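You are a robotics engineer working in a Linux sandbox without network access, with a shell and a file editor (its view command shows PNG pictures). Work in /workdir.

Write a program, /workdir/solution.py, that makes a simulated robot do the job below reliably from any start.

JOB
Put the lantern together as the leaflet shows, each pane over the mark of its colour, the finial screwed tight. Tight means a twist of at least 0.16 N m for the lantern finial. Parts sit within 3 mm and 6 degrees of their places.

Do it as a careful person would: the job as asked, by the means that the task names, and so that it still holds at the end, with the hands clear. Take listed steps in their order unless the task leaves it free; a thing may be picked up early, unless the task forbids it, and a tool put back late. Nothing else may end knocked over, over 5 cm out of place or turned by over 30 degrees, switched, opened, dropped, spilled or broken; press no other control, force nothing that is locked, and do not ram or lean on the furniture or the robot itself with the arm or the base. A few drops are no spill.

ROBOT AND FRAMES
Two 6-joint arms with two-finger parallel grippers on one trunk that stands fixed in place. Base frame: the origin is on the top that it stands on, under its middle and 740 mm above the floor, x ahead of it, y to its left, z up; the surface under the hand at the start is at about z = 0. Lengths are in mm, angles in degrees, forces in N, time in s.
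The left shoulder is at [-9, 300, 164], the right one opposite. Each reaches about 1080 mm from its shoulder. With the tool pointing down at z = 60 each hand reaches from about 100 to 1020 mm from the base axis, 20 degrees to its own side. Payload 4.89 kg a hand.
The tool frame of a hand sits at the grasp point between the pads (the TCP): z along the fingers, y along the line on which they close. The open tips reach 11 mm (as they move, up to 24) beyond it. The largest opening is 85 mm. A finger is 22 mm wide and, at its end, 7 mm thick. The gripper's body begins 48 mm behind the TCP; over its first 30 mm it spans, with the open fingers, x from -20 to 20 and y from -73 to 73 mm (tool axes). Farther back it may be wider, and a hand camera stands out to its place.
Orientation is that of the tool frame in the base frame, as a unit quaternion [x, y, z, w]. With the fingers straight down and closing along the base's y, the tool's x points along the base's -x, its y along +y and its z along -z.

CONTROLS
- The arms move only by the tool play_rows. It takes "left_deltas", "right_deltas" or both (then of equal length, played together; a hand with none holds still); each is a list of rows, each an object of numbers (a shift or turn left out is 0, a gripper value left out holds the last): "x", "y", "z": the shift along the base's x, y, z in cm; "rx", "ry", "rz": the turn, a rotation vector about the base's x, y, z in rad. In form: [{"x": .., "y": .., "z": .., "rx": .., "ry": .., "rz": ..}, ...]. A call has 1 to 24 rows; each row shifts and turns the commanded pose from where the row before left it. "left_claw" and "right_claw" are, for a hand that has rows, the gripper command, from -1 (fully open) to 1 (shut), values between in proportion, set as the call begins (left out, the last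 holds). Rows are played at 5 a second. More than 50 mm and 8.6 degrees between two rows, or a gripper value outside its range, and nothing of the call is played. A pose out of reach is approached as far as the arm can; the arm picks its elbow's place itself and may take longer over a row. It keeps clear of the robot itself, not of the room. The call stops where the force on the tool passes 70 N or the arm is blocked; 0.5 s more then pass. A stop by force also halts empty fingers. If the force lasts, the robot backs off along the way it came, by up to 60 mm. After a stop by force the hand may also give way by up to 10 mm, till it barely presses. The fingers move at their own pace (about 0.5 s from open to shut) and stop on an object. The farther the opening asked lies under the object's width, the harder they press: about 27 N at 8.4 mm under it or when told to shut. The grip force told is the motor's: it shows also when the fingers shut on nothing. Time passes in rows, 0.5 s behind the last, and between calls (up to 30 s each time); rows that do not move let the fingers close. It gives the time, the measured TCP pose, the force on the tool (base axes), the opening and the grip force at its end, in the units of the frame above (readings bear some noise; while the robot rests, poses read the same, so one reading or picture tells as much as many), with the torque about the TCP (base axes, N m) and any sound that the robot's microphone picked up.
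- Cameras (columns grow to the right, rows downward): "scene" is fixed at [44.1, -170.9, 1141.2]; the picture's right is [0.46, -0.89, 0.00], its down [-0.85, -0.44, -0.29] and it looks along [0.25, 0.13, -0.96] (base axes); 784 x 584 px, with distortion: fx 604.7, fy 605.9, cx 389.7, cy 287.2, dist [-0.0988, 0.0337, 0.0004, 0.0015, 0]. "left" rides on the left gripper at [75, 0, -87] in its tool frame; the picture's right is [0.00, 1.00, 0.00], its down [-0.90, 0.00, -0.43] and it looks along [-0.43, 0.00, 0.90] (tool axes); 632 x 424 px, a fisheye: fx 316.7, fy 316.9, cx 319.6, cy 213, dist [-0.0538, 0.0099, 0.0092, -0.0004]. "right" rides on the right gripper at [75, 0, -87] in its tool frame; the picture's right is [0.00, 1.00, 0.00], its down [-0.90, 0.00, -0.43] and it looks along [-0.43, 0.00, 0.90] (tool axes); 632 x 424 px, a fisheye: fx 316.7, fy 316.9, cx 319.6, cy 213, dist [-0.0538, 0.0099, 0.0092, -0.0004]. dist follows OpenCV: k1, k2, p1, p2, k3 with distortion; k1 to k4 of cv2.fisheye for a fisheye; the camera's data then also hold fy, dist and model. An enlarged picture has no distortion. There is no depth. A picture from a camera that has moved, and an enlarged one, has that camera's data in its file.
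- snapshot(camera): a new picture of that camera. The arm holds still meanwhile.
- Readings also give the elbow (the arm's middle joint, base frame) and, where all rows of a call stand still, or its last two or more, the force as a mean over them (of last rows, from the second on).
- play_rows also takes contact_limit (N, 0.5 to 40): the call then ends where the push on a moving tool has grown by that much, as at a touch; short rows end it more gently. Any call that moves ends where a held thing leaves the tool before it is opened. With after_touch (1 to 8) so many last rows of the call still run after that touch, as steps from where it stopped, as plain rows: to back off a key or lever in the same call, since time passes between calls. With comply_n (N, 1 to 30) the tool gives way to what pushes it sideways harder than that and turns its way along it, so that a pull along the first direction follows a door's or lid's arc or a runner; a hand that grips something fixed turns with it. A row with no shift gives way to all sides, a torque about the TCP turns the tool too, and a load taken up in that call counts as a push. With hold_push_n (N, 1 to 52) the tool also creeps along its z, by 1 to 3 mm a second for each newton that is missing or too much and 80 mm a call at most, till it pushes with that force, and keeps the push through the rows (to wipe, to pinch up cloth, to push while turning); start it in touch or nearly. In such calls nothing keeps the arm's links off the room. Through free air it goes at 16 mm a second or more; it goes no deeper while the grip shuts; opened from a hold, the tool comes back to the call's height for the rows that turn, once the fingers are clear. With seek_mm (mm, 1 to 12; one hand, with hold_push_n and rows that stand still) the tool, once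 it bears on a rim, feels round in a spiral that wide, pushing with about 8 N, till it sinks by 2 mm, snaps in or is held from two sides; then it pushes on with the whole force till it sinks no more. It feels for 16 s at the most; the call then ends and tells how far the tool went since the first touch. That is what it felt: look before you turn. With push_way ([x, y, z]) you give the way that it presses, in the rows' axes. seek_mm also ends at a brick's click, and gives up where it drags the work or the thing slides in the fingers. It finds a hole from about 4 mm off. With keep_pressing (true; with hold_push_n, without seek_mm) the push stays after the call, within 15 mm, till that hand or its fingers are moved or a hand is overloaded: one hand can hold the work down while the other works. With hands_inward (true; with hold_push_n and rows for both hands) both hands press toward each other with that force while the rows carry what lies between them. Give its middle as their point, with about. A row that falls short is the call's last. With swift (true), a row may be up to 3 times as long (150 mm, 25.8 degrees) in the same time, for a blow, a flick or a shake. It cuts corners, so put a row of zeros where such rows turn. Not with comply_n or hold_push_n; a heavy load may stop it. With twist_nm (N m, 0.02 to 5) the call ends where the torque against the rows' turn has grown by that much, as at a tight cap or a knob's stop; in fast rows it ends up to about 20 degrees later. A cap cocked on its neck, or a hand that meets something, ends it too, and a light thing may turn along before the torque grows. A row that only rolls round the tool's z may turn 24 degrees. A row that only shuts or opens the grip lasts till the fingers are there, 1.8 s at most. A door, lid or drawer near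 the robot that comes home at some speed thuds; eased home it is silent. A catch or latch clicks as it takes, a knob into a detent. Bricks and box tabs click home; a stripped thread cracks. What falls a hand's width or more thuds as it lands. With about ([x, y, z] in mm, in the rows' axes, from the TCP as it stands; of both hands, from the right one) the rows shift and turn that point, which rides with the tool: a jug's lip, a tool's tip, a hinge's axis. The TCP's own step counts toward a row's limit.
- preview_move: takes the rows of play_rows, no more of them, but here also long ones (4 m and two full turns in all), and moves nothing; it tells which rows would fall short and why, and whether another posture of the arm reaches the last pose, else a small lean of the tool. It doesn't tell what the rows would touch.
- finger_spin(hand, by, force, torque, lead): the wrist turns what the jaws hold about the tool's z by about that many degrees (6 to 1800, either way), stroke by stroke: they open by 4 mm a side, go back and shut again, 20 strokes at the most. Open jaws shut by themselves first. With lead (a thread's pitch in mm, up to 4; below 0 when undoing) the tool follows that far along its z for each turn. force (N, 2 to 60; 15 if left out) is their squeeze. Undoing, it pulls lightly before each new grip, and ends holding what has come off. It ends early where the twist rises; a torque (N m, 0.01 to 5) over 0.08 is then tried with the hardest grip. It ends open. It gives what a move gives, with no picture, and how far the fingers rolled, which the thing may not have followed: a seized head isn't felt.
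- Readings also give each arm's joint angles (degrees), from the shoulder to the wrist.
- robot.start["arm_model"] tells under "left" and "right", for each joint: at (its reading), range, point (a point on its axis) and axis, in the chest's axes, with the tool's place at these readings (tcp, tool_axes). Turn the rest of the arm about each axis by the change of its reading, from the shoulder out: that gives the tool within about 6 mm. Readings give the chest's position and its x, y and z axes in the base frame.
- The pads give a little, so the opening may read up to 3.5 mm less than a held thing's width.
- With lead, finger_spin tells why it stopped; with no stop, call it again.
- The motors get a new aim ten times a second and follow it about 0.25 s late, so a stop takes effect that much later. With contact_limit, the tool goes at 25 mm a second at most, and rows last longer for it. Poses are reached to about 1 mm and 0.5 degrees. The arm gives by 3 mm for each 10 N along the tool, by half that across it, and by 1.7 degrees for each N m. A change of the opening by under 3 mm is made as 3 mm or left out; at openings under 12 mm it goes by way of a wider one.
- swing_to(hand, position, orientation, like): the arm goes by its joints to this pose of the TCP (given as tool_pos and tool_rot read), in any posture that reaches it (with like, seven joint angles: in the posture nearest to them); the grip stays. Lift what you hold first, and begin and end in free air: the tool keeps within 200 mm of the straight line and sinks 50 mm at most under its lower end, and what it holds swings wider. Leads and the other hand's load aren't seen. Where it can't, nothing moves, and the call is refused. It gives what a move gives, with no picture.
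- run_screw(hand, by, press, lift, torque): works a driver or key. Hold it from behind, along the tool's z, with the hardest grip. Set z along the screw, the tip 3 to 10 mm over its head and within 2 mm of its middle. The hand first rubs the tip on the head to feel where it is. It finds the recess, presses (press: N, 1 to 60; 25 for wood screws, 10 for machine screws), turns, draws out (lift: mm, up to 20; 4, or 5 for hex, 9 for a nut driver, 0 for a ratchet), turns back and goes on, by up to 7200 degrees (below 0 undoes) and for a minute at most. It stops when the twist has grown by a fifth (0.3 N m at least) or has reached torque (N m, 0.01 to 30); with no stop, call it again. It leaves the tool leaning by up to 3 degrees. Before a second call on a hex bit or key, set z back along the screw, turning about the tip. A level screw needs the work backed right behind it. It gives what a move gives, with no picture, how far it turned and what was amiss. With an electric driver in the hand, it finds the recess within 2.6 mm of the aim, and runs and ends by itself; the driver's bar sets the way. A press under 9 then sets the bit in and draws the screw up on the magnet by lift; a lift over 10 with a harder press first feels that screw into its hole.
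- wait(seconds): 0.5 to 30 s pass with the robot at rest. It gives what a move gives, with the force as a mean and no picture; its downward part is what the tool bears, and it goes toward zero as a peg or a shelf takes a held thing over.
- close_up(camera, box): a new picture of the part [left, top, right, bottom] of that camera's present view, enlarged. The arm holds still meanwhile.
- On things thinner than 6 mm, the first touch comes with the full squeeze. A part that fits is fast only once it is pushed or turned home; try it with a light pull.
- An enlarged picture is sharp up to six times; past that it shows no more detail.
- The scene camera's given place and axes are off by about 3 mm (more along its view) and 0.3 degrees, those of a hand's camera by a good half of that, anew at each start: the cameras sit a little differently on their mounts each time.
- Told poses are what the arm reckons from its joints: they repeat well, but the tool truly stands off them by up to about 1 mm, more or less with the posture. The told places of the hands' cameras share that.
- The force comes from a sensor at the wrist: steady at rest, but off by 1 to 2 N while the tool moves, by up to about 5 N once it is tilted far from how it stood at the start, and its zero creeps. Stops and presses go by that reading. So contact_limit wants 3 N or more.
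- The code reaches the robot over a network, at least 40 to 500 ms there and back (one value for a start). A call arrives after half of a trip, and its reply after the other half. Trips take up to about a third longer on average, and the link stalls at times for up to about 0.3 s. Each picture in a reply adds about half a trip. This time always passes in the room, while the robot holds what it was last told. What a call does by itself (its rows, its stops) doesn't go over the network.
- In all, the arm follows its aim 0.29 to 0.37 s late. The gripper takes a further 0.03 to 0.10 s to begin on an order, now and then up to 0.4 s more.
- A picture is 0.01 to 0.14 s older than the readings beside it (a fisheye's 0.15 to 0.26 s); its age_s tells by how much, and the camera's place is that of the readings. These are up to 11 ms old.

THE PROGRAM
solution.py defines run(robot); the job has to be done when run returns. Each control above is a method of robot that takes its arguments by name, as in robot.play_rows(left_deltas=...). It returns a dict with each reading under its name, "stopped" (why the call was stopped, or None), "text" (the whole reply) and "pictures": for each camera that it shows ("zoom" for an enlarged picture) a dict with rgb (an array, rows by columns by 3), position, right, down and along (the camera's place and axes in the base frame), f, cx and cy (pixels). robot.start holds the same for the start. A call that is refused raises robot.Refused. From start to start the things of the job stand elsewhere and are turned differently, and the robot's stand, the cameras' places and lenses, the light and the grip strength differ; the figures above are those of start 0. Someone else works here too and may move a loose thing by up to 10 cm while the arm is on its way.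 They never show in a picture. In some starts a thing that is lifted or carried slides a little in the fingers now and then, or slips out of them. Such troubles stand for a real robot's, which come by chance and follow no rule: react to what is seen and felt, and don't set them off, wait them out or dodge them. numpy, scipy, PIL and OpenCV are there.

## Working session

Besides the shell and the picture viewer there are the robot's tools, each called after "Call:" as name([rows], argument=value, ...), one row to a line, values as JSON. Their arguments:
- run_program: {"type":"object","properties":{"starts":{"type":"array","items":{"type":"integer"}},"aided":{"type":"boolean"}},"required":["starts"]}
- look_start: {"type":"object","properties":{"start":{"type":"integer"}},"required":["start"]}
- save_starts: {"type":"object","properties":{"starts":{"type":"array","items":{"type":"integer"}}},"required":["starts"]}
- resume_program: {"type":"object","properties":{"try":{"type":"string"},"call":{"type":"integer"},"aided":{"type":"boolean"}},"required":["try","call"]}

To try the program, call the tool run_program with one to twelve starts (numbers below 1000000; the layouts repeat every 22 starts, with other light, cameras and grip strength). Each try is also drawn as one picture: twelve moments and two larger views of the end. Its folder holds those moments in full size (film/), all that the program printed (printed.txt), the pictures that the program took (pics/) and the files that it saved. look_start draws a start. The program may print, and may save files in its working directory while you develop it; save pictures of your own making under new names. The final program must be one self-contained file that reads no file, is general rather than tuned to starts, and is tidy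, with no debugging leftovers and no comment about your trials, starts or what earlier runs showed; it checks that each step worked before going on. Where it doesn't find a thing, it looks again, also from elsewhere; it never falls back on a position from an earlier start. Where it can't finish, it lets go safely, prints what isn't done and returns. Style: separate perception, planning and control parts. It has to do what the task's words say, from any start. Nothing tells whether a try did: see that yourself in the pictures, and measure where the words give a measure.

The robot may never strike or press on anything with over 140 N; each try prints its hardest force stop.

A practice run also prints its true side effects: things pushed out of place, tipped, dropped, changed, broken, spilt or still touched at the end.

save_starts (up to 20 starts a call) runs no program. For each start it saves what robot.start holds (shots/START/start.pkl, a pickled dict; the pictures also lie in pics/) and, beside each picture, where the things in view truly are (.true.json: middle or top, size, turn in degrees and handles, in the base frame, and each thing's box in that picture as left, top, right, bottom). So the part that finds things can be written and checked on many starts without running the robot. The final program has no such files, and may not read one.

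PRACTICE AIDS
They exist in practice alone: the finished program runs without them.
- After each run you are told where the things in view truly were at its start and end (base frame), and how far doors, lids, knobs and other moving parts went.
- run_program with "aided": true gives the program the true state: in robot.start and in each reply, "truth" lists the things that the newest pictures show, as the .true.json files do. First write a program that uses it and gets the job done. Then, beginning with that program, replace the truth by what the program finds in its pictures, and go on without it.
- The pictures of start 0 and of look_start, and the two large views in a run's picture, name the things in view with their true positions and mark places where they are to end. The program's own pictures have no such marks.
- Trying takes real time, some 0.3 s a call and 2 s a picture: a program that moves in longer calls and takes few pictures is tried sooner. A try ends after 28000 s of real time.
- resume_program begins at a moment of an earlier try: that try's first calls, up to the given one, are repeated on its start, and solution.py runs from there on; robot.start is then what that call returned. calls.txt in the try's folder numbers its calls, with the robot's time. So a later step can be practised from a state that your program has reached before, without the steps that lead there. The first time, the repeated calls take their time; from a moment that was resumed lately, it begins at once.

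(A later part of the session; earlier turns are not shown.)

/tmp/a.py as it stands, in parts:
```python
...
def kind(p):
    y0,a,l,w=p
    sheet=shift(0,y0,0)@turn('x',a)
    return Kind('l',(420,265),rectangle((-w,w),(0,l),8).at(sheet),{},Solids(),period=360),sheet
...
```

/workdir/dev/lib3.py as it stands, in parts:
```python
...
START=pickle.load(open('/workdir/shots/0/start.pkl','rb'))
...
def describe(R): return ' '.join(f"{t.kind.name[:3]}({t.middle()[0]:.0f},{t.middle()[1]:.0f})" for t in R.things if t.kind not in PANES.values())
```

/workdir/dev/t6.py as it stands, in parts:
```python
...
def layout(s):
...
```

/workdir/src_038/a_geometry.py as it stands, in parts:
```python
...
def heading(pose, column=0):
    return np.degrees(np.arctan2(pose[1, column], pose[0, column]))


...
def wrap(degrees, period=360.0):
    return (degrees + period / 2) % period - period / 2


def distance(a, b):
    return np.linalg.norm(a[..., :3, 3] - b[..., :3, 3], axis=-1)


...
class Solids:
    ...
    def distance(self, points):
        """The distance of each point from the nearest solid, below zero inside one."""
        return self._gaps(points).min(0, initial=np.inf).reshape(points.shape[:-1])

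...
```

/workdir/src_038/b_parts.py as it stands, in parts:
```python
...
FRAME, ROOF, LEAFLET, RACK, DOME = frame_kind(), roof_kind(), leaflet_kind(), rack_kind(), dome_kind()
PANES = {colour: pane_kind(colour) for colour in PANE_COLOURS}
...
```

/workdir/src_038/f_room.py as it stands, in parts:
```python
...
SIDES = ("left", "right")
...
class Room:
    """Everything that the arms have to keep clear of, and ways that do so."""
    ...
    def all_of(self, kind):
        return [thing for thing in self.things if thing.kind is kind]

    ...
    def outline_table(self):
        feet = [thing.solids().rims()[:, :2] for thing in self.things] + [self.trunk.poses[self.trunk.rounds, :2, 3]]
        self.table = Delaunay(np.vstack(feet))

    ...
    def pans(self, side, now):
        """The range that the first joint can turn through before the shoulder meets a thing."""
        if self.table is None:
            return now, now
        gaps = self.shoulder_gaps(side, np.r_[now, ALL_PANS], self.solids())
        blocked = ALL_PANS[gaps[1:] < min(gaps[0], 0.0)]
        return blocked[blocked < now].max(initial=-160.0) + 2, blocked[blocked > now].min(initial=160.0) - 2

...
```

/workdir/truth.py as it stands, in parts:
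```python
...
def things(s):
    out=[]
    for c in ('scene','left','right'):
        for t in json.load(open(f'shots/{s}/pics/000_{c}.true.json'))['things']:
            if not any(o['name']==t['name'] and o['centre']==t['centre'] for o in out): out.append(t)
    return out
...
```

```bash
cd /workdir; cat src/i_job.py; cat dev/lib3.py dev/t38.py
```

```text
# ============================================================================ the job: looking about

TALL_THINGS = [LEAFLET, ROOF, FRAME, RACK, RACK]
SMALL_THINGS = [DOME, CANDLE, FINIAL, CUP]
# Out and up, and how far the wrist is pitched, swung and rolled; none of them turns the shoulder.
OUTLOOKS = [(340, 450, 10, 0, 0), (400, 450, -25, 0, 0), (400, 450, 0, 0, 100), (400, 450, 0, 0, -100),
            (280, 560, -10, 25, 0), (280, 560, -10, -25, 0), (520, 400, -45, 0, 0)]
SPOTS = np.array([(x, y, 0) for y in (-280, -560, 0, 280, 560) for x in (200, 450)], float)


class Scout:
    """Takes the cameras to where they can see, and keeps the room up to date."""

    def __init__(self, eyes, mover, room):
        self.eyes, self.mover, self.room = eyes, mover, room

    def _outlooks(self):
        """Moves both hands from one high outlook to the next, and gives what they see."""
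        for out, height, pitch, swing, roll in OUTLOOKS:
            moved = []
            for side, arm in self.room.arms.items():
                pan = self.mover.hands.joints(side)[0]
                if self.mover.try_to_go(side, arm.posture(pan, out, height) + (0, 0, 0, pitch, swing, roll or pan)):
                    moved.append(side)
            yield [self.eyes.wide(side) for side in moved]

    def _looks(self, point, side=None, away=190):
        """Moves a hand, later the other one, from one viewpoint of a point to the next, and names it."""
        side = side or SIDES[int(point[1] < 0)]
        for hand in (side, other(side)):
            for posture in self.mover.planner().viewpoints(hand, point, away):
                if self.mover.try_to_go(hand, posture):
                    yield hand

    def _sweep(self, near=None):
        """Moves the hands all over the table, from a point outward, and gives what they see."""
        for spot in SPOTS if near is None else sorted([near, *SPOTS], key=lambda spot: np.linalg.norm(spot - near)):
            for side in itertools.islice(self._looks(spot, away=330), 2):
                yield [self.eyes.wide(side)]

    def _gather(self, kinds, round_of_views):
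        """Looks until a thing of each of the kinds has been noted; tells which are still missing."""
        missing = list(kinds)
        for views in round_of_views:
            for kind in list(missing):
                if fit := self.eyes.discover(views, kind, kind.resting(*kind.rests[0])):
                    missing.remove(kind)
                    self.room.things.append(thing := Thing(kind, fit.pose))
                    if kind is RACK:
                        self.room.things += map(Thing, PANES.values(), fit.pose @ RACK_SLOTS, [thing] * 4)
            if not missing:
                break
        return missing

    def survey(self):
        """Finds the things on the table, and how the cameras sit."""
        for side in SIDES:
            self.mover.rise(side)
        if missing := self._gather(TALL_THINGS, self._outlooks()):
            raise Stuck(f"the {missing[0].name} is not to be seen")
        self.room.outline_table()
        self.calibrate()
        for thing in self.room.all_of(RACK) + self.room.all_of(ROOF):
            self.inspect(thing, 2 if thing.kind is RACK else 1)
        self._gather(SMALL_THINGS, self._sweep())

    def calibrate(self):
        """Calibrates each camera that is not yet, and can get over the lantern."""
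        mark = next((roof for roof in self.room.all_of(ROOF) if roof.fitted), self.room.all_of(FRAME)[0])
        for side in SIDES:
            fits = []
            for posture in () if side in self.eyes.corrections else self.mover.planner().viewpoints(side, mark.middle(), 150):
                if self.mover.try_to_go(side, posture, opening=FULL_OPENING) and (fit := self._sight(side, mark)):
                    fits = [earlier for earlier in fits if distance(earlier.pose, fit.pose) < 12] + [fit]
                if len(fits) == 3:
                    self.eyes.corrections[side], pose = calibration(fits, self.eyes.screen([mark]) + mark.kind.core.at(fit.pose))
                    self.room.relocate(mark, pose)
                    break

    def _sight(self, side, thing):
        """Notes where a thing is, if the hand sees it from where it stands, in its place or moved."""
        fit = self.eyes.measure(side, thing)
        if not fit.good and fit.share > 0.25 and not thing.fitted:
            fit = self.eyes.discover([self.eyes.wide(side)], thing.kind, thing.pose, self.room.group(thing))
        if not (fit and fit.good):
            return None
        fit.pose = thing.kind.nearest_alike(fit.pose, thing.pose)
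        self.room.relocate(thing, fit.pose)
        if thing.kind is RACK:
            self.eyes.read_rack(fit.view, thing)
        return fit

    def inspect(self, thing, times=1):
        """Measures a thing from close above, from that many sides."""
        sights = (self._sight(side, thing) for side in itertools.islice(self._looks(thing.middle()), times + 3))
        return any(itertools.islice(filter(None, sights), times - 1, times))

    def locate(self, side, thing):
        """Measures a thing from where the hand is or, failing that, from elsewhere."""
        looks = itertools.chain([side], self._looks(thing.middle(), side))
        if any(self._sight(hand, thing) for hand in itertools.islice(looks, 6)):
            return
        if thing.kind in STEPS and not thing.fitted:
            self.room.lose(thing)
            raise Setback("it is not where it was")
        for without in () if thing.fitted else ([], self.room.group(thing)):
            for views in self._sweep(thing.middle()):
                if fit := self.eyes.discover(views, thing.kind, thing.pose, without):
                    self.room.relocate(thing, thing.kind.nearest_alike(fit.pose, thing.pose))
                    raise Setback(f"the {thing.kind.name} is not where it was")
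        raise Stuck(f"the {thing.kind.name} is not to be found")

    def find(self, kind):
        """Searches until all parts of a kind are known: panes in the racks first, then wherever one may have fallen."""
        def missing():
            return len(self.room.all_of(kind)) < STEPS.count(kind)

        near = self.room.lost_at
        racks = sorted(self.room.all_of(RACK), key=lambda rack: near is not None and np.linalg.norm(rack.middle() - near))
        for rack in racks if kind in PANES.values() else ():
            if missing():
                self.inspect(rack, 3)
        sweep = self._sweep(near)
        while missing():
            if (views := next(sweep, None)) is None:
                raise Stuck(f"a {kind.name} is not to be found")
            if fit := self.eyes.glimpse(views, kind):
                point = kind.middle(fit.pose)
                views = [self.eyes.close(side, point, max(kind.size) + 50) for side in itertools.islice(self._looks(point), 3)]
                if fit := self.eyes.study(views, kind, point):
                    self.room.things.append(Thing(kind, fit.pose))

    def confirm(self, thing):
        """Makes sure that a part is seen to sit where it was put."""
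        side = min(SIDES, key=lambda side: distance(self.mover.hands.pose(side), thing.pose))
        for hand in itertools.islice(itertools.chain([side], self._looks(thing.middle(), side)), 7):
            fit = self.eyes.confirm(hand, thing)
            *aside, up = thing.kind.middle(fit.pose) - thing.middle()
            if fit.good and np.hypot(*aside) < 3 and abs(up) < 3 + 2 * thing.kind.blur and lean(fit.pose) < 5:
                return
        self.room.lose(thing)
        raise Setback("it is not seen in its place")


# ============================================================================ the job: fitting the parts

ATTEMPTS = 30    # moves and setbacks for one part
FINIAL_TORQUE = 0.24
SOCKET_PLAY = 6.0    # of the shut fingers in the frame's socket
MOST_SLIDE = 23.0    # of a part between the pads
FEELING_PATTERN = [HERE] + [turn("z", bearing) @ shift(out) @ turn("z", -bearing)
                            for out, first in ((1.8, 0), (3.1, 30)) for bearing in first + np.array([0, 180, 120, 300, 240, 60])]


class Fitter:
    """Takes the parts and puts them in their places."""

    def __init__(self, scout, mover, room):
        self.scout, self.mover, self.room = scout, mover, room
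        self.hands, self.eyes = mover.hands, scout.eyes

    def make_room(self):
        """Drags the frame by its socket, as little as it takes, if it stands where a shoulder has to pass."""
        frame = self.room.all_of(FRAME)[0]
        for _ in range(4):
            if not (plan := self.mover.planner().frame_drag()):
                return
            hold, drag = plan
            with contextlib.suppress(Setback):
                with self._fingering(frame, hold) as tool:
                    if not self.mover.feel(hold.side, tool):
                        self.mover.slide(hold.side, shift(*SOCKET_PLAY * unit(drag[:3, 3])) @ drag @ tool, 1.5)
                        self.room.relocate(frame, drag @ frame.pose)
                        self.mover.slide(hold.side, drag @ tool, 1.5)
                        self.mover.slide(hold.side, hold.lift @ drag @ tool)
                self.scout.locate(hold.side, frame)

    def _draw_out(self, thing, hold, drag):
        """Presses lightly on a part and drags it over the table."""
        with self._fingering(thing, hold) as tool:
            self.room.lose(thing)
            if self.mover.feel(hold.side, shift(z=-20) @ tool):
                self.mover.wipe(hold.side, drag @ self.hands.pose(hold.side))
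                self.room.lost_at += drag[:3, 3]
                self.mover.slide(hold.side, hold.lift @ drag @ tool)

    @contextlib.contextmanager
    def _fingering(self, thing, hold):
        """Begins and ends over a thing, with the fingers shut in between; gives the tool's pose at the thing."""
        pose = self._approach(thing, hold, FULL_OPENING)
        self.hands.grip(hold.side, 0)
        with self.mover.reaching(hold.side, hold.lift @ pose @ hold.grip):
            yield pose @ hold.grip
        self.hands.grip(hold.side, FULL_OPENING)

    def _approach(self, thing, hold, opening):
        """Brings a hand over a thing and measures it; gives its pose."""
        kind = thing.kind
        self.mover.go(hold, opening)
        self.scout.locate(hold.side, thing.carrier or thing)
        pose = kind.nearest_alike(thing.pose, hold.pose)
        if thing not in self.room.all_of(kind) or distance(pose, hold.pose) > 7 or angle_between(pose, hold.pose) > 10:
            raise Setback(f"the {kind.name} is not where it was")
        self._return_to(hold)
        return pose

    def _return_to(self, hold):
        now, above = self.hands.pose(hold.side), hold.lift @ hold.pose @ hold.grip
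        if distance(now, above) > 5 or angle_between(now, above) > 5:
            self.mover.go(hold)

    def fit(self, kind):
        """Moves parts of a kind until one more of them is seen to sit in the lantern."""
        earlier = self.room.fitted()
        self.room.failures.clear()
        for _ in range(ATTEMPTS):
            try:
                if self.room.fitted() == earlier:
                    self._move(kind)
                for thing in self.room.fitted() - earlier:
                    self.scout.confirm(thing)
                    return
            except Setback as setback:
                print(f"{kind.name}: {setback}")
        raise Stuck(f"the {kind.name} could not be fitted")

    def _move(self, kind):
        """Brings a part one move nearer to its seat, or sets it down if it may sit askew in the fingers."""
        if self.room.load is None:
            self._fetch(kind)
        planner, onward = self.mover.planner(), not self.room.load.doubtful
        hold = planner.next_hold(onward) or planner.next_hold(not onward)
        if hold is None:
            raise Stuck(f"there is no place for the {kind.name}")
        self._place(hold)

    def put_away(self):
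        """Sets down what is still held."""
        for _ in range(3):
            with contextlib.suppress(Setback):
                if self.room.load and (hold := self.mover.planner().next_hold(onward=False)):
                    self._place(hold)

    def _free(self, kind):
        """Looks again at the parts of a kind that cannot be taken, and draws those on the table into the open."""
        self.mover.withdraw()
        self.room.failures.clear()
        for thing in self.room.loose(kind):
            self.scout.inspect(thing.carrier or thing)
            if not thing.carrier and (plan := self.mover.planner().part_drag(thing)):
                self._draw_out(thing, *plan)

    def _fetch(self, kind):
        self.scout.calibrate()
        self.scout.find(kind)
        move = self.mover.planner().first_move(self.room.loose(kind))
        if move is None:
            self._free(kind)
            raise Setback("it could not be taken where it was")
        thing, hold = move
        side, width = hold.side, span(kind, hold.grip)
        pose = self._approach(thing, hold, hold.opening)
        with self.mover.reaching(side, hold.lift @ pose @ hold.grip):
            self.mover.feel(side, pose @ hold.grip)
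            if distance(self.hands.pose(side), pose @ hold.grip) > 3:
                raise Setback("the fingers did not get down to it")
            if not max(1.0, width - 5) < self.hands.grip(side, 0) < width + 4:
                self.hands.grip(side, hold.opening)
                raise Setback("the fingers did not close on it")
            error = untwist(inverse(pose @ hold.grip) @ self.hands.pose(side))
            self.room.take(side, thing, hold.grip @ twist(error * (1, 0, 1, 0, 1, 0)))

    def _grip_as_seen(self):
        """The grip on the held part; a pane that is held by its faces is seen edge-on, which tells too little."""
        load = self.room.load
        fit = load.width > 10 and self.eyes.in_hand()
        return inverse(fit.pose) @ self.hands.pose(load.side) if fit and fit.good else load.grip

    def _place(self, hold):
        load = self.room.load
        side, thing, pose = load.side, load.thing, hold.pose
        handling = HANDLING[thing.kind]
        self.mover.go(hold)
        if base := self.room.all_of(handling.base)[0] if hold.place.final else hold.place.carrier:
            on_base = inverse(base.pose) @ pose
            self.scout.locate(side, base)
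            pose = base.pose @ on_base
            if distance(pose, hold.pose) > 5 or angle_between(pose, hold.pose) > 5:
                raise Setback(f"the {base.kind.name} is not where it was")
            self._return_to(hold)
        screwed = hold.place.final and thing.kind is FINIAL
        rest, grip = shift(z=THREAD_LENGTH * screwed) @ pose, self._grip_as_seen()
        guide = handling.guide if hold.place.final else SLOT_DEPTH if base else 0.0
        with self.mover.reaching(side, hold.lift @ pose @ grip):
            self.mover.feel(side, shift(z=guide + MOST_SLIDE) @ rest @ grip)
            self._seat(side, rest, grip, guide)
            if screwed:
                self._screw()
            self.hands.grip(side, load.width + NARROW_LEEWAY)
            self.room.let_go(pose, hold.place.carrier)
        if base and not hold.place.final:
            self.scout.inspect(base, 2)
        elif not base and (load.doubtful or thing.kind is DOME and lean(pose) > 5):
            self.room.lose(thing)    # it may have toppled

    def _seat(self, side, rest, grip, guide):
        """Lowers the held part into its guide, feeling about for it where the part lands on the rim."""
        inside_guide = min(guide - 2.2, MOST_SLIDE) if guide else MOST_SLIDE
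        for count, offset in enumerate(FEELING_PATTERN):
            if count:
                self.mover.hop(side, offset @ rest @ grip)
            if self.mover.sink(side, offset @ rest @ grip, guide) < inside_guide:
                return
            if count % 6 == 0:
                grip = self._grip_as_seen()
                if (self.hands.pose(side) @ inverse(grip))[2, 3] - rest[2, 3] < inside_guide:
                    return
        self.room.load.doubtful = True
        raise Setback("it does not go home")

    def _screw(self):
        side = self.room.load.side
        for _ in range(5):
            if self.hands.spin(side, 900, FINIAL_TORQUE):
                return
        raise Stuck("the finial does not get tight")


def run(robot):
    hands, room = Hands(robot), Room(robot.start)
    mover = Mover(hands, room)
    scout = Scout(Eyes(robot, hands, room), mover, room)
    fitter = Fitter(scout, mover, room)
    to_do = list(STEPS)
    try:
        scout.survey()
        fitter.make_room()
        while to_do:
            fitter.fit(to_do[0])
            del to_do[0]
    except Exception as trouble:
        print(f"Stopped: {trouble!r}. Not fitted: {', '.join(kind.name for kind in to_do)}.")
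    for tidy_up in (fitter.put_away, mover.withdraw):
            tidy_up()
exec(open('/workdir/dev/lib2.py').read())
START=pickle.load(open('/workdir/shots/0/start.pkl','rb'))
def synth(seed):
    g=np.random.default_rng(seed); U=g.uniform; R=Room(START); fy=U(-210,210)
    def put(kind,draw,gap,base_gap):
        for _ in range(300):
            t=Thing(kind,draw()); pts=t.solids().rims()*(1,1,0)+(0,0,14)
            low=t.solids().rims(); 
            if (R.solids().distance(pts).min()>gap if R.things else True) and R.trunk.distance(pts).min()>base_gap and (not R.things or t.solids().distance(R.solids().rims()).min()>gap):
                R.things.append(t); return t
        raise ValueError
    fr=put(FRAME,lambda:shift(U(185,400),fy)@turn('z',U(0,360)),0,95)
    put(LEAFLET,lambda:shift(U(510,650),fy+U(-110,150))@turn('z',U(-104,-85)),40,0)
    for sg in (-1,1):
        r=put(RACK,lambda:shift(U(130,390),fy+sg*U(185,250))@turn('z',U(-30,30)),25,18)
        cols=('green','blue','red','yellow') if sg<0 else ('red','blue','green','yellow')
        R.things+=[Thing(PANES[c],p,r) for c,p in zip(cols,r.pose@RACK_SLOTS)]
    put(ROOF,lambda:shift(U(185,425),fy+U(330,480))@turn('z',U(0,45)),25,65)
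    for k in g.permutation(4):
        kind=[CUP,CANDLE,DOME,FINIAL][k]
        put(kind,lambda:shift(U(40,530),fy-U(60,570))@turn('z',U(0,360))@kind.resting(*kind.rests[0]),22,22)
    R.outline_table(); return R
def plan_all(R):
    post={sd:R.arms[sd].posture(-20,380,380) for sd in SIDES}; out=[]
    for sd in SIDES:   # begin where the shoulder is free
        pans=np.array([0,-20,20,-40,40,60,80.]); gaps=R.shoulder_gaps(sd,pans,R.solids()); post[sd]=R.arms[sd].posture(pans[(gaps>0).argmax()],380,380)
    if plan:=Planner(R,post).frame_drag():
        out.append(f'drag{plan[1][:2,3].round()}'); fr=R.all_of(FRAME)[0]; R.relocate(fr,plan[1]@fr.pose)
    for kind in STEPS:
        txt=[]
        for _ in range(5):
            mv=Planner(R,post).first_move(R.loose(kind))
            if not mv:
                t=R.loose(kind)[0]; dr=not t.carrier and Planner(R,post).part_drag(t)
                if dr and 'drag' not in txt: R.relocate(t,dr[1]@t.pose); txt.append('drag'); continue
                return out+[f"FAIL {kind.name} at {[t.middle()[:2].round().tolist() for t in R.loose(kind)]} {'>'.join(txt)} pans {[np.array(R.pans(s,post[s][0])).tolist() for s in SIDES]}"]
            thing,h=mv; R.take(h.side,thing,h.grip); post[h.side]=h.postures[-1]
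            n=Planner(R,post).next_hold()
            if not n: return out+['FAIL NOPUT '+kind.name]
            txt.append(f"{h.side[0]}{180-lean(h.grip):.0f}"); R.let_go(n.pose,n.place.carrier); post[h.side]=R.arms[h.side].posture(n.postures[-1][0],380,380)
            if n.place.final: break
        if len(txt)>1+(kind is FINIAL): out.append(kind.name[:3]+':'+'>'.join(txt))
    return out
def describe(R): return ' '.join(f"{t.kind.name[:3]}({t.middle()[0]:.0f},{t.middle()[1]:.0f})" for t in R.things if t.kind not in PANES.values())
exec(open('/workdir/dev/lib3.py').read())
for s in eval(sys.argv[1]):
    try: R=synth(s)
    except ValueError: continue
    t0=time.time(); d=describe(R); out=plan_all(R)
    print(s,' '.join(out),f'{time.time()-t0:.0f}s', d if 'FAIL' in ' '.join(out) else '',flush=True)
```

```bash
cd /workdir; cat dev/lib2.py dev/t33.py; grep -h FAIL /tmp/a.txt /tmp/b.txt; cat /tmp/a.txt /tmp/b.txt | wc -l
```

```text
exec(open('/workdir/dev/lib.py').read())
LAY=json.load(open('/workdir/dev/layouts.json'))
KN={'frame':FRAME,'roof':ROOF,'holder':RACK,'leaflet':LEAFLET,'cup':CUP,'candle':CANDLE,'dome':DOME,'finial':FINIAL,'pane':PANES['red']}
def layout(s):
    L=[list(t) for t in LAY[str(s%22)]]
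    if s%22==1 and not any(t[0]=='dome' for t in L): L.append(['dome',[38,-544,17],0])
    out=[]
    for n,c,y in L:
        if n=='holder' or any(t.kind is KN[n] and np.hypot(*(t.middle()[:2]-c[:2]))<20 for t in out): continue
        P=shift(c[0],c[1],12 if n=='pane' else 0)@turn('z',y)
        if n=='finial': P=P@FINIAL.resting(90,0)
        out.append(Thing(KN[n],P))
    panes=[t for t in out if t.kind is KN['pane']]; fr=[t for t in out if t.kind is FRAME][0]
    for sg in (-1,1):
        g=sorted([p for p in panes if (p.pose[1,3]-fr.pose[1,3])*sg>0],key=lambda p:p.pose[1,3])
        assert len(g)==4,(s,len(g))
        out.append(Thing(RACK,shift(*np.mean([p.pose[:2,3] for p in g],0),0)@turn('z',heading(g[0].pose))))
        for p,c in zip(g[::int(sg)],('red','blue','green','yellow') if sg>0 else ('yellow','red','blue','green')): p.kind=PANES[c]
    return out

def room_at(run,n=None):
    D=dumps(run); d=D[n or max(D)]; R=Room(pickle.load(open('/workdir/shots/0/start.pkl','rb')))
    R.things=[Thing(KINDS[nm],p) for nm,p,_ in d['things']]
    fr=R.all_of(FRAME)[0]
    for t,(_,_,f) in zip(R.things,d['things']):
        if f: t.carrier=fr
        elif t.kind in PANES.values(): t.carrier=min(R.all_of(RACK),key=lambda r:distance(r.pose,t.pose))
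    R.outline_table(); return R
exec(open('/workdir/dev/lib2.py').read())
start=pickle.load(open('/workdir/shots/0/start.pkl','rb'))
for s in map(int,sys.argv[1:]):
    R=Room(start); R.things=layout(s); t0=time.time()
    for t in R.things:
        if t.kind in PANES.values(): t.carrier=min(R.all_of(RACK),key=lambda r:distance(r.pose,t.pose))
    R.outline_table(); post={sd:R.arms[sd].posture(-20,380,380) for sd in SIDES}; out=[]
    if plan:=Planner(R,post).frame_drag():
        out.append(f'drag {plan[0].side} {plan[1][:2,3].round()} yaw{heading(plan[0].grip):.0f}'); fr=R.all_of(FRAME)[0]; R.relocate(fr,plan[1]@fr.pose)
    for kind in STEPS:
        txt=[]
        for _ in range(4):
            mv=Planner(R,post).first_move(R.loose(kind))
            if not mv: txt.append('NONE'); break
            thing,h=mv; R.take(h.side,thing,h.grip); post[h.side]=h.postures[-1]
            n=Planner(R,post).next_hold()
            if not n: txt.append('NOPUT'); R.let_go(h.pose); break
            txt.append(f"{h.side[0]}{180-lean(h.grip):.0f}"); R.let_go(n.pose,n.place.carrier); post[h.side]=R.arms[h.side].posture(-20,380,380)
            if n.place.final: break
        out.append(kind.name[:3]+':'+'>'.join(txt))
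    print(s,' '.join(out),f'{time.time()-t0:.0f}s',flush=True)
90 FAIL cup at [[132.0, -604.0]]  pans [[-158.0, 158.0], [2.0, 158.0]] 12s fra(332,-54) lea(608,59) rac(130,-247) rac(262,175) roo(404,294) dom(484,-323) cup(132,-604) can(60,-558) fin(524,-258)
94 FAIL cup at [[112.0, -633.0]]  pans [[-158.0, 158.0], [-36.0, 158.0]] 14s fra(355,-109) lea(646,-90) rac(220,-328) rac(175,97) roo(310,295) cup(112,-633) can(436,-600) fin(246,-579) dom(118,-272)
132 FAIL cup at [[123.0, -683.0]]  pans [[-158.0, 158.0], [-46.0, 158.0]] 16s fra(358,-150) lea(634,-43) rac(270,-396) rac(206,99) roo(413,181) dom(434,-612) cup(123,-683) can(313,-588) fin(406,-689)
85 FAIL cup at [[423.0, -736.0]]  pans [[-158.0, 158.0], [-18.0, 158.0]] 9s fra(286,-191) lea(577,-73) rac(194,-395) rac(193,20) roo(394,239) cup(423,-736) dom(460,-405) can(272,-508) fin(429,-334)
87 cup:r15>r0 FAIL candle at [[101.0, -530.0]]  pans [[12.0, 158.0], [-16.0, 158.0]] 23s fra(353,30) lea(585,50) rac(208,-215) rac(142,220) roo(354,443) dom(61,-132) can(101,-530) cup(434,-418) fin(254,-334)
103 FAIL cup at [[67.0, -609.0]]  pans [[-158.0, 158.0], [-26.0, 158.0]] 16s fra(233,-79) lea(630,34) rac(205,-307) rac(244,138) roo(290,395) cup(67,-609) dom(120,-175) can(177,-570) fin(522,-231)
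113 gre:r30>l0 dom:r40>r0 FAIL finial at [[280.0, -570.0]]  pans [[-158.0, 158.0], [-20.0, 158.0]] 38s fra(217,-180) lea(595,-171) rac(259,-376) rac(314,36) roo(359,273) can(460,-334) fin(280,-570) dom(521,-610) cup(437,-562)
127 FAIL dome at [[311.0, -640.0]]  pans [[-158.0, 158.0], [-28.0, 158.0]] 24s fra(230,-184) lea(637,-211) rac(380,-422) rac(142,61) roo(413,210) can(246,-429) fin(84,-551) cup(119,-732) dom(311,-640)
129 cup:r30>l0 FAIL finial at [[123.0, -313.0]]  pans [[-158.0, 158.0], [-158.0, 158.0]] 39s fra(235,-49) lea(635,43) rac(367,-257) rac(142,178) roo(365,400) can(222,-402) dom(196,-527) cup(66,-603) fin(123,-313)
155 FAIL cup at [[56.0, -579.0]]  pans [[-158.0, 158.0], [-36.0, 158.0]] 19s fra(364,-79) lea(600,-125) rac(214,-291) rac(151,117) roo(412,357) fin(303,-298) dom(518,-409) can(323,-516) cup(56,-579)
150
```

```bash
cd /workdir; cat > /tmp/q.py <<'E'
exec(open('/workdir/dev/lib3.py').read())
for s in range(22):
    R=Room(START); R.things=layout(s)
    for t in R.things:
        if t.kind in PANES.values(): t.carrier=min(R.all_of(RACK),key=lambda r:distance(r.pose,t.pose))
    R.outline_table()
    R.things.sort(key=lambda t:t.kind.name)
    print(s,describe(R),[np.array(R.pans(sd,100.)).tolist()[0] for sd in SIDES], [round(wrap(heading(r.pose),180)) for r in R.all_of(RACK)])
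print(R.arms['right'].limits, R.arms['left'].limits)
E
python3 /tmp/q.py
```

```text
0 can(245,-566) cup(373,-283) dom(472,-248) fin(391,-431) fra(326,-89) lea(626,-106) rac(243,-314) rac(355,150) roo(186,239) [-158.0, -52.0] [12, 11]
1 can(309,-133) cup(328,-290) dom(38,-544) fin(326,-610) fra(188,-96) lea(549,-13) rac(199,-366) rac(188,130) roo(272,370) [-158.0, -30.0] [-8, 3]
2 can(196,-604) cup(364,-516) dom(387,-745) fin(371,-599) fra(286,-203) lea(531,-102) rac(269,-439) rac(345,20) roo(186,151) [-158.0, -78.0] [-2, 14]
3 can(369,-303) cup(362,-426) dom(323,-125) fin(497,-372) fra(404,7) lea(648,-33) rac(148,-200) rac(243,133) roo(359,456) [-158.0, -16.0] [23, 8]
4 can(196,-361) cup(187,-581) dom(472,-647) fin(258,-634) fra(304,-140) lea(585,-106) rac(336,-376) rac(291,84) roo(355,335) [-158.0, -158.0] [28, -7]
5 can(198,-367) cup(519,-87) dom(300,-390) fin(115,-183) fra(287,85) lea(607,186) rac(336,-118) rac(209,300) roo(363,527) [-30.0, -158.0] [-11, -10]
6 can(166,-269) cup(414,-194) dom(334,-322) fin(493,-6) fra(313,198) lea(607,317) rac(263,2) rac(385,410) roo(305,673) [-158.0, -158.0] [36, 9]
7 can(324,-238) cup(489,-9) dom(416,-206) fin(85,-2) fra(243,174) lea(530,323) rac(279,-21) rac(194,383) roo(193,654) [-16.0, -158.0] [-3, -16]
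8 can(385,-209) cup(129,-306) dom(479,-443) fin(309,-515) fra(280,-78) lea(610,26) rac(275,-275) rac(273,202) roo(423,419) [-158.0, -158.0] [0, -15]
9 can(455,-266) cup(368,-331) dom(183,-211) fin(300,-448) fra(343,-117) lea(639,-108) rac(278,-323) rac(327,102) roo(350,364) [-158.0, -158.0] [-4, 12]
10 can(510,-313) cup(499,-39) dom(417,-226) fin(412,8) fra(218,208) lea(578,296) rac(222,-31) rac(275,425) roo(200,649) [-22.0, -158.0] [-6, 0]
11 can(415,-198) cup(66,-254) dom(450,-387) fin(343,-281) fra(344,3) lea(579,17) rac(248,-227) rac(161,192) roo(301,410) [-4.0, -158.0] [-2, 12]
12 can(75,-671) cup(496,-605) dom(412,-527) fin(144,-582) fra(235,-156) lea(509,-173) rac(294,-372) rac(128,76) roo(270,374) [-158.0, -158.0] [37, 20]
13 can(373,-248) cup(175,-337) dom(256,-236) fin(75,-161) fra(257,118) lea(518,67) rac(230,-92) rac(309,360) roo(300,623) [-158.0, -158.0] [0, -17]
14 can(204,-411) cup(337,-337) dom(527,-378) fin(422,-150) fra(203,-9) lea(578,-85) rac(214,-235) rac(197,190) roo(328,397) [-158.0, -20.0] [-19, -22]
15 can(380,-342) cup(301,-551) dom(380,-254) fin(350,-487) fra(350,-89) lea(583,-186) rac(222,-317) rac(148,10) roo(252,408) [-66.0, -38.0] [3, 3]
16 can(150,-108) cup(117,-257) dom(323,-572) fin(306,-428) fra(223,18) lea(641,27) rac(334,-173) rac(387,202) roo(213,363) [-40.0, -158.0] [-1, -7]
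17 can(327,-257) cup(196,-355) dom(355,-461) fin(334,-345) fra(356,42) lea(574,-59) rac(182,-188) rac(275,283) roo(360,551) [-158.0, -158.0] [33, -20]
18 can(279,-425) cup(416,-220) dom(232,-557) fin(117,-210) fra(324,-61) lea(596,-156) rac(267,-279) rac(381,167) roo(319,423) [-158.0, -158.0] [8, -29]
19 can(360,22) cup(375,-86) dom(312,-192) fin(267,-297) fra(336,207) lea(613,167) rac(160,-36) rac(373,418) roo(220,687) [-158.0, -158.0] [-34, 37]
20 can(185,-287) cup(106,-255) dom(274,-377) fin(450,-117) fra(238,114) lea(625,198) rac(314,-160) rac(250,351) roo(311,629) [-54.0, -158.0] [18, 14]
21 can(385,-318) cup(205,-316) dom(323,-616) fin(280,-471) fra(270,-105) lea(559,-208) rac(298,-323) rac(322,154) roo(230,420) [-62.0, -158.0] [-3, -8]
[[-170.  170.]
 [ -95.  112.]
 [   2.  164.]
 [ -66.  273.]
 [-170.  170.]
 [-175.  175.]] [[-170.  170.]
 [ -95.  112.]
 [   2.  164.]
 [ -66.  273.]
 [-170.  170.]
 [-175.  175.]]
```

```bash
cd /workdir; pkill -f t38.py; cat dev/ed.py; cat dev/log.py; cat dev/exp11.py; cat build.sh; sed -n 1,30p dev/lib.py
```

```text
def sub(path, old, new):
    path='/workdir/'+path
    s=open(path).read()
    assert s.count(old)==1,(path,old,s.count(old))
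    open(path,'w').write(s.replace(old,new))


# ---- development logging (not part of the final program)
import time as _time
_LOG = open("log.txt", "w", buffering=1)
_ST = {"truth": None, "n": 0, "pic": 0, "t0": _time.time()}
_NAMES = {"cup": "candle cup", "rack": "pane holder", "leaflet": "leaflet"}


def _log(*a):
    print(f"[{_ST['n']}]", *a, file=_LOG)


def _r(v, n=1):
    return np.round(np.asarray(v, float), n).tolist()


def _true(kind, point):
    name = _NAMES.get(kind.name, "lantern " + kind.name.split()[-1])
    c = [t for t in _ST["truth"] or [] if t["name"] == name]
    return min(c, key=lambda t: np.linalg.norm(np.array(t["centre"]) - point), default=None)


def _fit(f):
    if f is None:
        return "None"
    m = f.kind.middle(f.pose)
    s = f"{f.kind.name} {_r(m)} yaw{heading(f.pose, 2 if 45 < lean(f.pose) < 135 else 0):.1f} lean{lean(f.pose):.1f} s{f.support:.2f} p{f.paint:.2f} v{f.share:.2f} m{f.merit:.0f} {'GOOD' if f.good else 'bad'} pic{getattr(f.view, 'n', '')}"
    t = _true(f.kind, m)
    if t:
        c = carry(f.pose, [(0, 0, {"candle": 35.5}.get(f.kind.name, f.kind.size[1] / 2))])[0]
        s += f" err{_r(c - t['centre'])} T(yaw{t['yaw']:.0f} tilt{t['tilt']})"
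    return s


class _Robot:
    def __init__(self, robot):
        self._robot, self.start, self.Refused = robot, robot.start, robot.Refused

    def __getattr__(self, name):
        def call(**k):
            out = getattr(self._robot, name)(**k)
            _ST["n"] += 1
            _ST["truth"] = out.get("truth") or _ST["truth"]
            if out.get("stopped") and "as much as was asked" not in out["stopped"] or out.get("sound"):
                _log("  STOP", name, out.get("stopped"), out.get("sound"))
            return out
        return call


def _wrap(owner, name, after):
    inner = owner[name] if isinstance(owner, dict) else getattr(owner, name)

    def outer(*a, **k):
        try:
            out = inner(*a, **k)
        except Exception as e:
            _log(f"  !{name} {type(e).__name__} {e}")
            if not isinstance(e, (Setback, Stuck)):
                import traceback
                _log(traceback.format_exc())
            raise
        text = after(out, *a, **k)
        if text:
            _log(text)
        return out
    owner.__setitem__(name, outer) if isinstance(owner, dict) else setattr(owner, name, outer)


import pickle as _pickle
_DUMP = open("dump.pkl", "wb")


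def _dump(**k):
    _pickle.dump(dict(n=_ST["n"], truth=_ST["truth"], **k), _DUMP)
    _DUMP.flush()


def _tag(view, eyes, side, picture):
    view.n = _ST["n"]
    load = eyes.room.load
    _dump(side=side, pose=view.pose.copy(), grey=eyes.greys[side], balls=view.balls, tool=eyes.hands.pose(side),
          things=[(t.kind.name, t.pose.copy(), t.fitted) for t in eyes.room.things], opening=eyes.hands.opening(side),
          load=load and (load.side, load.thing.kind.name, load.grip, eyes.hands.pose(load.side)))


def _hand(out, eyes):
    load = eyes.room.load
    d = untwist(inverse(eyes.hands.pose(load.side) @ inverse(load.grip)) @ out.pose)
    return f"  in_hand d{_r(d)} " + _fit(out)


_wrap(Eyes, "_view", _tag)
_wrap(globals(), "search", lambda f, *a, **k: "  search " + _fit(f))
_wrap(globals(), "search_fallen", lambda f, v, *a, **k: f"  fallen{len(v)} " + _fit(f))
_wrap(globals(), "read_slot", lambda f, *a, **k: "    slot " + _fit(f))
_wrap(globals(), "calibration", lambda o, *a: f"calibration {_r(untwist(o[0]), 2)} {_r(o[1][:3, 3])}")
_wrap(Eyes, "in_hand", _hand)
_wrap(Eyes, "confirm", lambda f, e, s, t: f"  confirm d{_r(f.kind.middle(f.pose) - t.middle())} " + _fit(f))
_wrap(Mover, "try_to_go", lambda o, m, side, goal, *a, **k: None if o else f"  NO WAY {side} {_r(goal, 0)} from {_r(m.hands.joints(side), 0)} other {_r(m.hands.joints(other(side)), 0)}")
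_wrap(Mover, "feel", lambda o, m, side, goal, *a: f"    feel {side} touched={o} off{_r(m.hands.pose(side)[:3, 3] - goal[:3, 3])} F{m.hands.reading[side + '_force']}")
_wrap(Mover, "sink", lambda o, m, side, goal, *a: f"  sink h{o:.1f} {m.room.load.thing.kind.name}")
_wrap(Eyes, "measure", lambda f, *a, **k: "  measure " + _fit(f))
_wrap(Mover, "slide", lambda o, m, side, goal, *a: f"  slide off{_r(m.hands.pose(side)[:3, 3] - goal[:3, 3])} {angle_between(m.hands.pose(side), goal):.2f}" if distance(m.hands.pose(side), goal) > 0.45 else None)
_wrap(Hands, "grip", lambda o, h, side, w: f"  grip {w} -> {o}")
_wrap(Hands, "spin", lambda o, h, side, *a: f"  spin {o} z{h.pose(side)[2, 3]} rolled {h.reading.get('fingers rolled')} T{h.reading[side + '_ft_torque']} {h.reading['stopped']}")
_wrap(Planner, "first_move", lambda o, *a: f"PICK {o[0].kind.name} {o[1].side} at {_r(o[0].middle(), 0)} tilt{180 - lean(o[1].grip):.0f}{'E' if by_edges(o[0].kind, o[1].grip) else ''} cost{o[1].cost:.0f} q{_r(o[1].postures[0], 0)} t={_time.time() - _ST['t0']:.0f}" if o else "PICK none")
_wrap(Planner, "next_hold", lambda o, *a, **k: f"PUT final={o.place.final} {_r(o.pose[:3, 3], 0)} lean{lean(o.pose):.0f} cost{o.cost:.0f} q{_r(o.postures[0], 0)}" if o else "PUT none")
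_wrap(Planner, "_first_drag", lambda o, p, t, *a: f"DRAG {t.kind.name} {o[0].side} {_r(t.middle(), 0)} by {_r(o[1][:2, 3], 0)} tilt{180 - lean(o[0].pose @ o[0].grip):.0f}" if o else "DRAG none")
_wrap(Mover, "wipe", lambda o, m, side, goal: f"  wipe off{_r(m.hands.pose(side)[:3, 3] - goal[:3, 3])} F{m.hands.reading[side + '_force']}")
_wrap(Mover, "withdraw", lambda *a: None)
for _name in ("_fetch", "_place", "fit", "put_away", "make_room"):
    _wrap(Fitter, _name, lambda *a: None)
_wrap(Scout, "survey", lambda o, s: "SURVEY " + "; ".join(f"{t.kind.name} {_r(t.middle()[:2], 0)}" for t in s.room.things))
_plain_run = run


def run(robot):
    _plain_run(_Robot(robot))
    _log(f"END t={_time.time() - _ST['t0']:.0f}")


# ---- experiment: let go of each part once in mid-air, then let the program recover
_KINDS = [CUP, CANDLE, PANES["red"], PANES["red"], ROOF, DOME, FINIAL]


def run(robot):
    robot = _Robot(robot)
    hands, room = Hands(robot), Room(robot.start)
    mover = Mover(hands, room)
    eyes = Eyes(robot, hands, room)
    scout = Scout(eyes, mover, room)
    fitter = Fitter(scout, mover, room)
    rng = np.random.default_rng(int(abs(robot.start["left_tool_pos"][0] * 10 + robot.start["pictures"]["left"]["rgb"].sum())))
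    scout.survey()
    fitter.make_room()
    for kind in _KINDS:
        try:
            if kind not in (ROOF, CUP):
                with contextlib.suppress(Setback):
                    fitter._fetch(kind)
                    side = room.load.side
                    now = hands.pose(side)
                    away = rng.choice([10, 30, 60, 90]) * unit(np.r_[rng.normal(size=2), 0])
                    goal = shift(*away[:2], rng.uniform(-20, 30) if kind not in PANES.values() else rng.uniform(0, 30)) @ now @ twist([0, 0, 0, *rng.normal(size=3) * 5])
                    mover.try_to_go(side, room.arms[side].joints(goal))
                    hands.grip(side, room.load.width + 12)
                    hands.grip(side, 0)
                    _log(f"DROP {kind.name}")
                    mover.check(None)
                if rng.random() < (0.5 if kind in PANES.values() else 0):
                    with contextlib.suppress(Setback):
                        scout.find(kind)
                        fitter._free(kind)
            fitter.fit(kind)
            _log(f"DONE {kind.name}")
        except Stuck as e:
            _log(f"FAILED {kind.name} {e}")
            fitter.put_away()
    mover.withdraw()
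    _log(f"END t={_time.time() - _ST['t0']:.0f}")
#!/bin/bash
cd /workdir && cat src/[a-z]_*.py "$@" > solution.py && python3 -c "import ast;ast.parse(open('solution.py').read())"
import sys,glob,json,pickle,time
sys.path.insert(0,'/workdir/dev')
for f in sorted(glob.glob('/workdir/src/[a-z]_*.py')): exec(compile(open(f).read(),f,'exec'))
from PIL import Image
from cam import save,grid
def pic(f):
    if f.endswith('.pkl'):
        d=pickle.load(open(f,'rb')); return d['pic']
    p=json.load(open(f[:-4]+'.json')); p['rgb']=np.array(Image.open(f).convert('RGB')); return p
def draw(view,rgb,kind,pose,col=(0,255,0),screen=None,r=3,im=None):
    im=rgb.copy() if im is None else im
    t=Trace(view,kind,pose,screen or Solids(),320)
    off=view.edge_offsets(t.pixels,t.normals,4) if len(t.pixels) else []
    for (u,v),o in zip(t.pixels,off): cv2.circle(im,(int(round(u*4)),int(round(v*4))),r,col if abs(o)<2 else (255,0,255),-1,cv2.LINE_AA,2)
    return im
KINDS={k.name:k for k in [FRAME,ROOF,LEAFLET,RACK,DOME,CUP,CANDLE,FINIAL,*PANES.values()]}
def dumps(run):
    run=glob.glob(f'/workdir/runs/{run}')[0] if not run.startswith(('/','runs')) else run
    files=[f for f in sorted(glob.glob(f'{run}/pics/*.png'),key=lambda f:int(f.split('/')[-1].split('_')[0])) if '/000_' not in f]
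    out={}
    with open(f'{run}/dump.pkl','rb') as f:
        for file in files or [None]*9999:
            try: d=pickle.load(f)
            except Exception: break
            d['file']=file; out[d['n']]=d
    return out
def picfile(run,n): return dumps(run)[n]['file']
def mkview(d):
    p=pic(d['file']); c=inverse(Camera(p).pose)@d['pose']; v=View(d['side'],p,c if np.abs(c-HERE).max()>1e-4 else None,d['grey'],d['balls']); v.rgb=p['rgb']; return v
```

```bash
cd /workdir; diff -rq src src_038 && echo "src == src_038"; pgrep -af t38
```

```text
src == src_038
```

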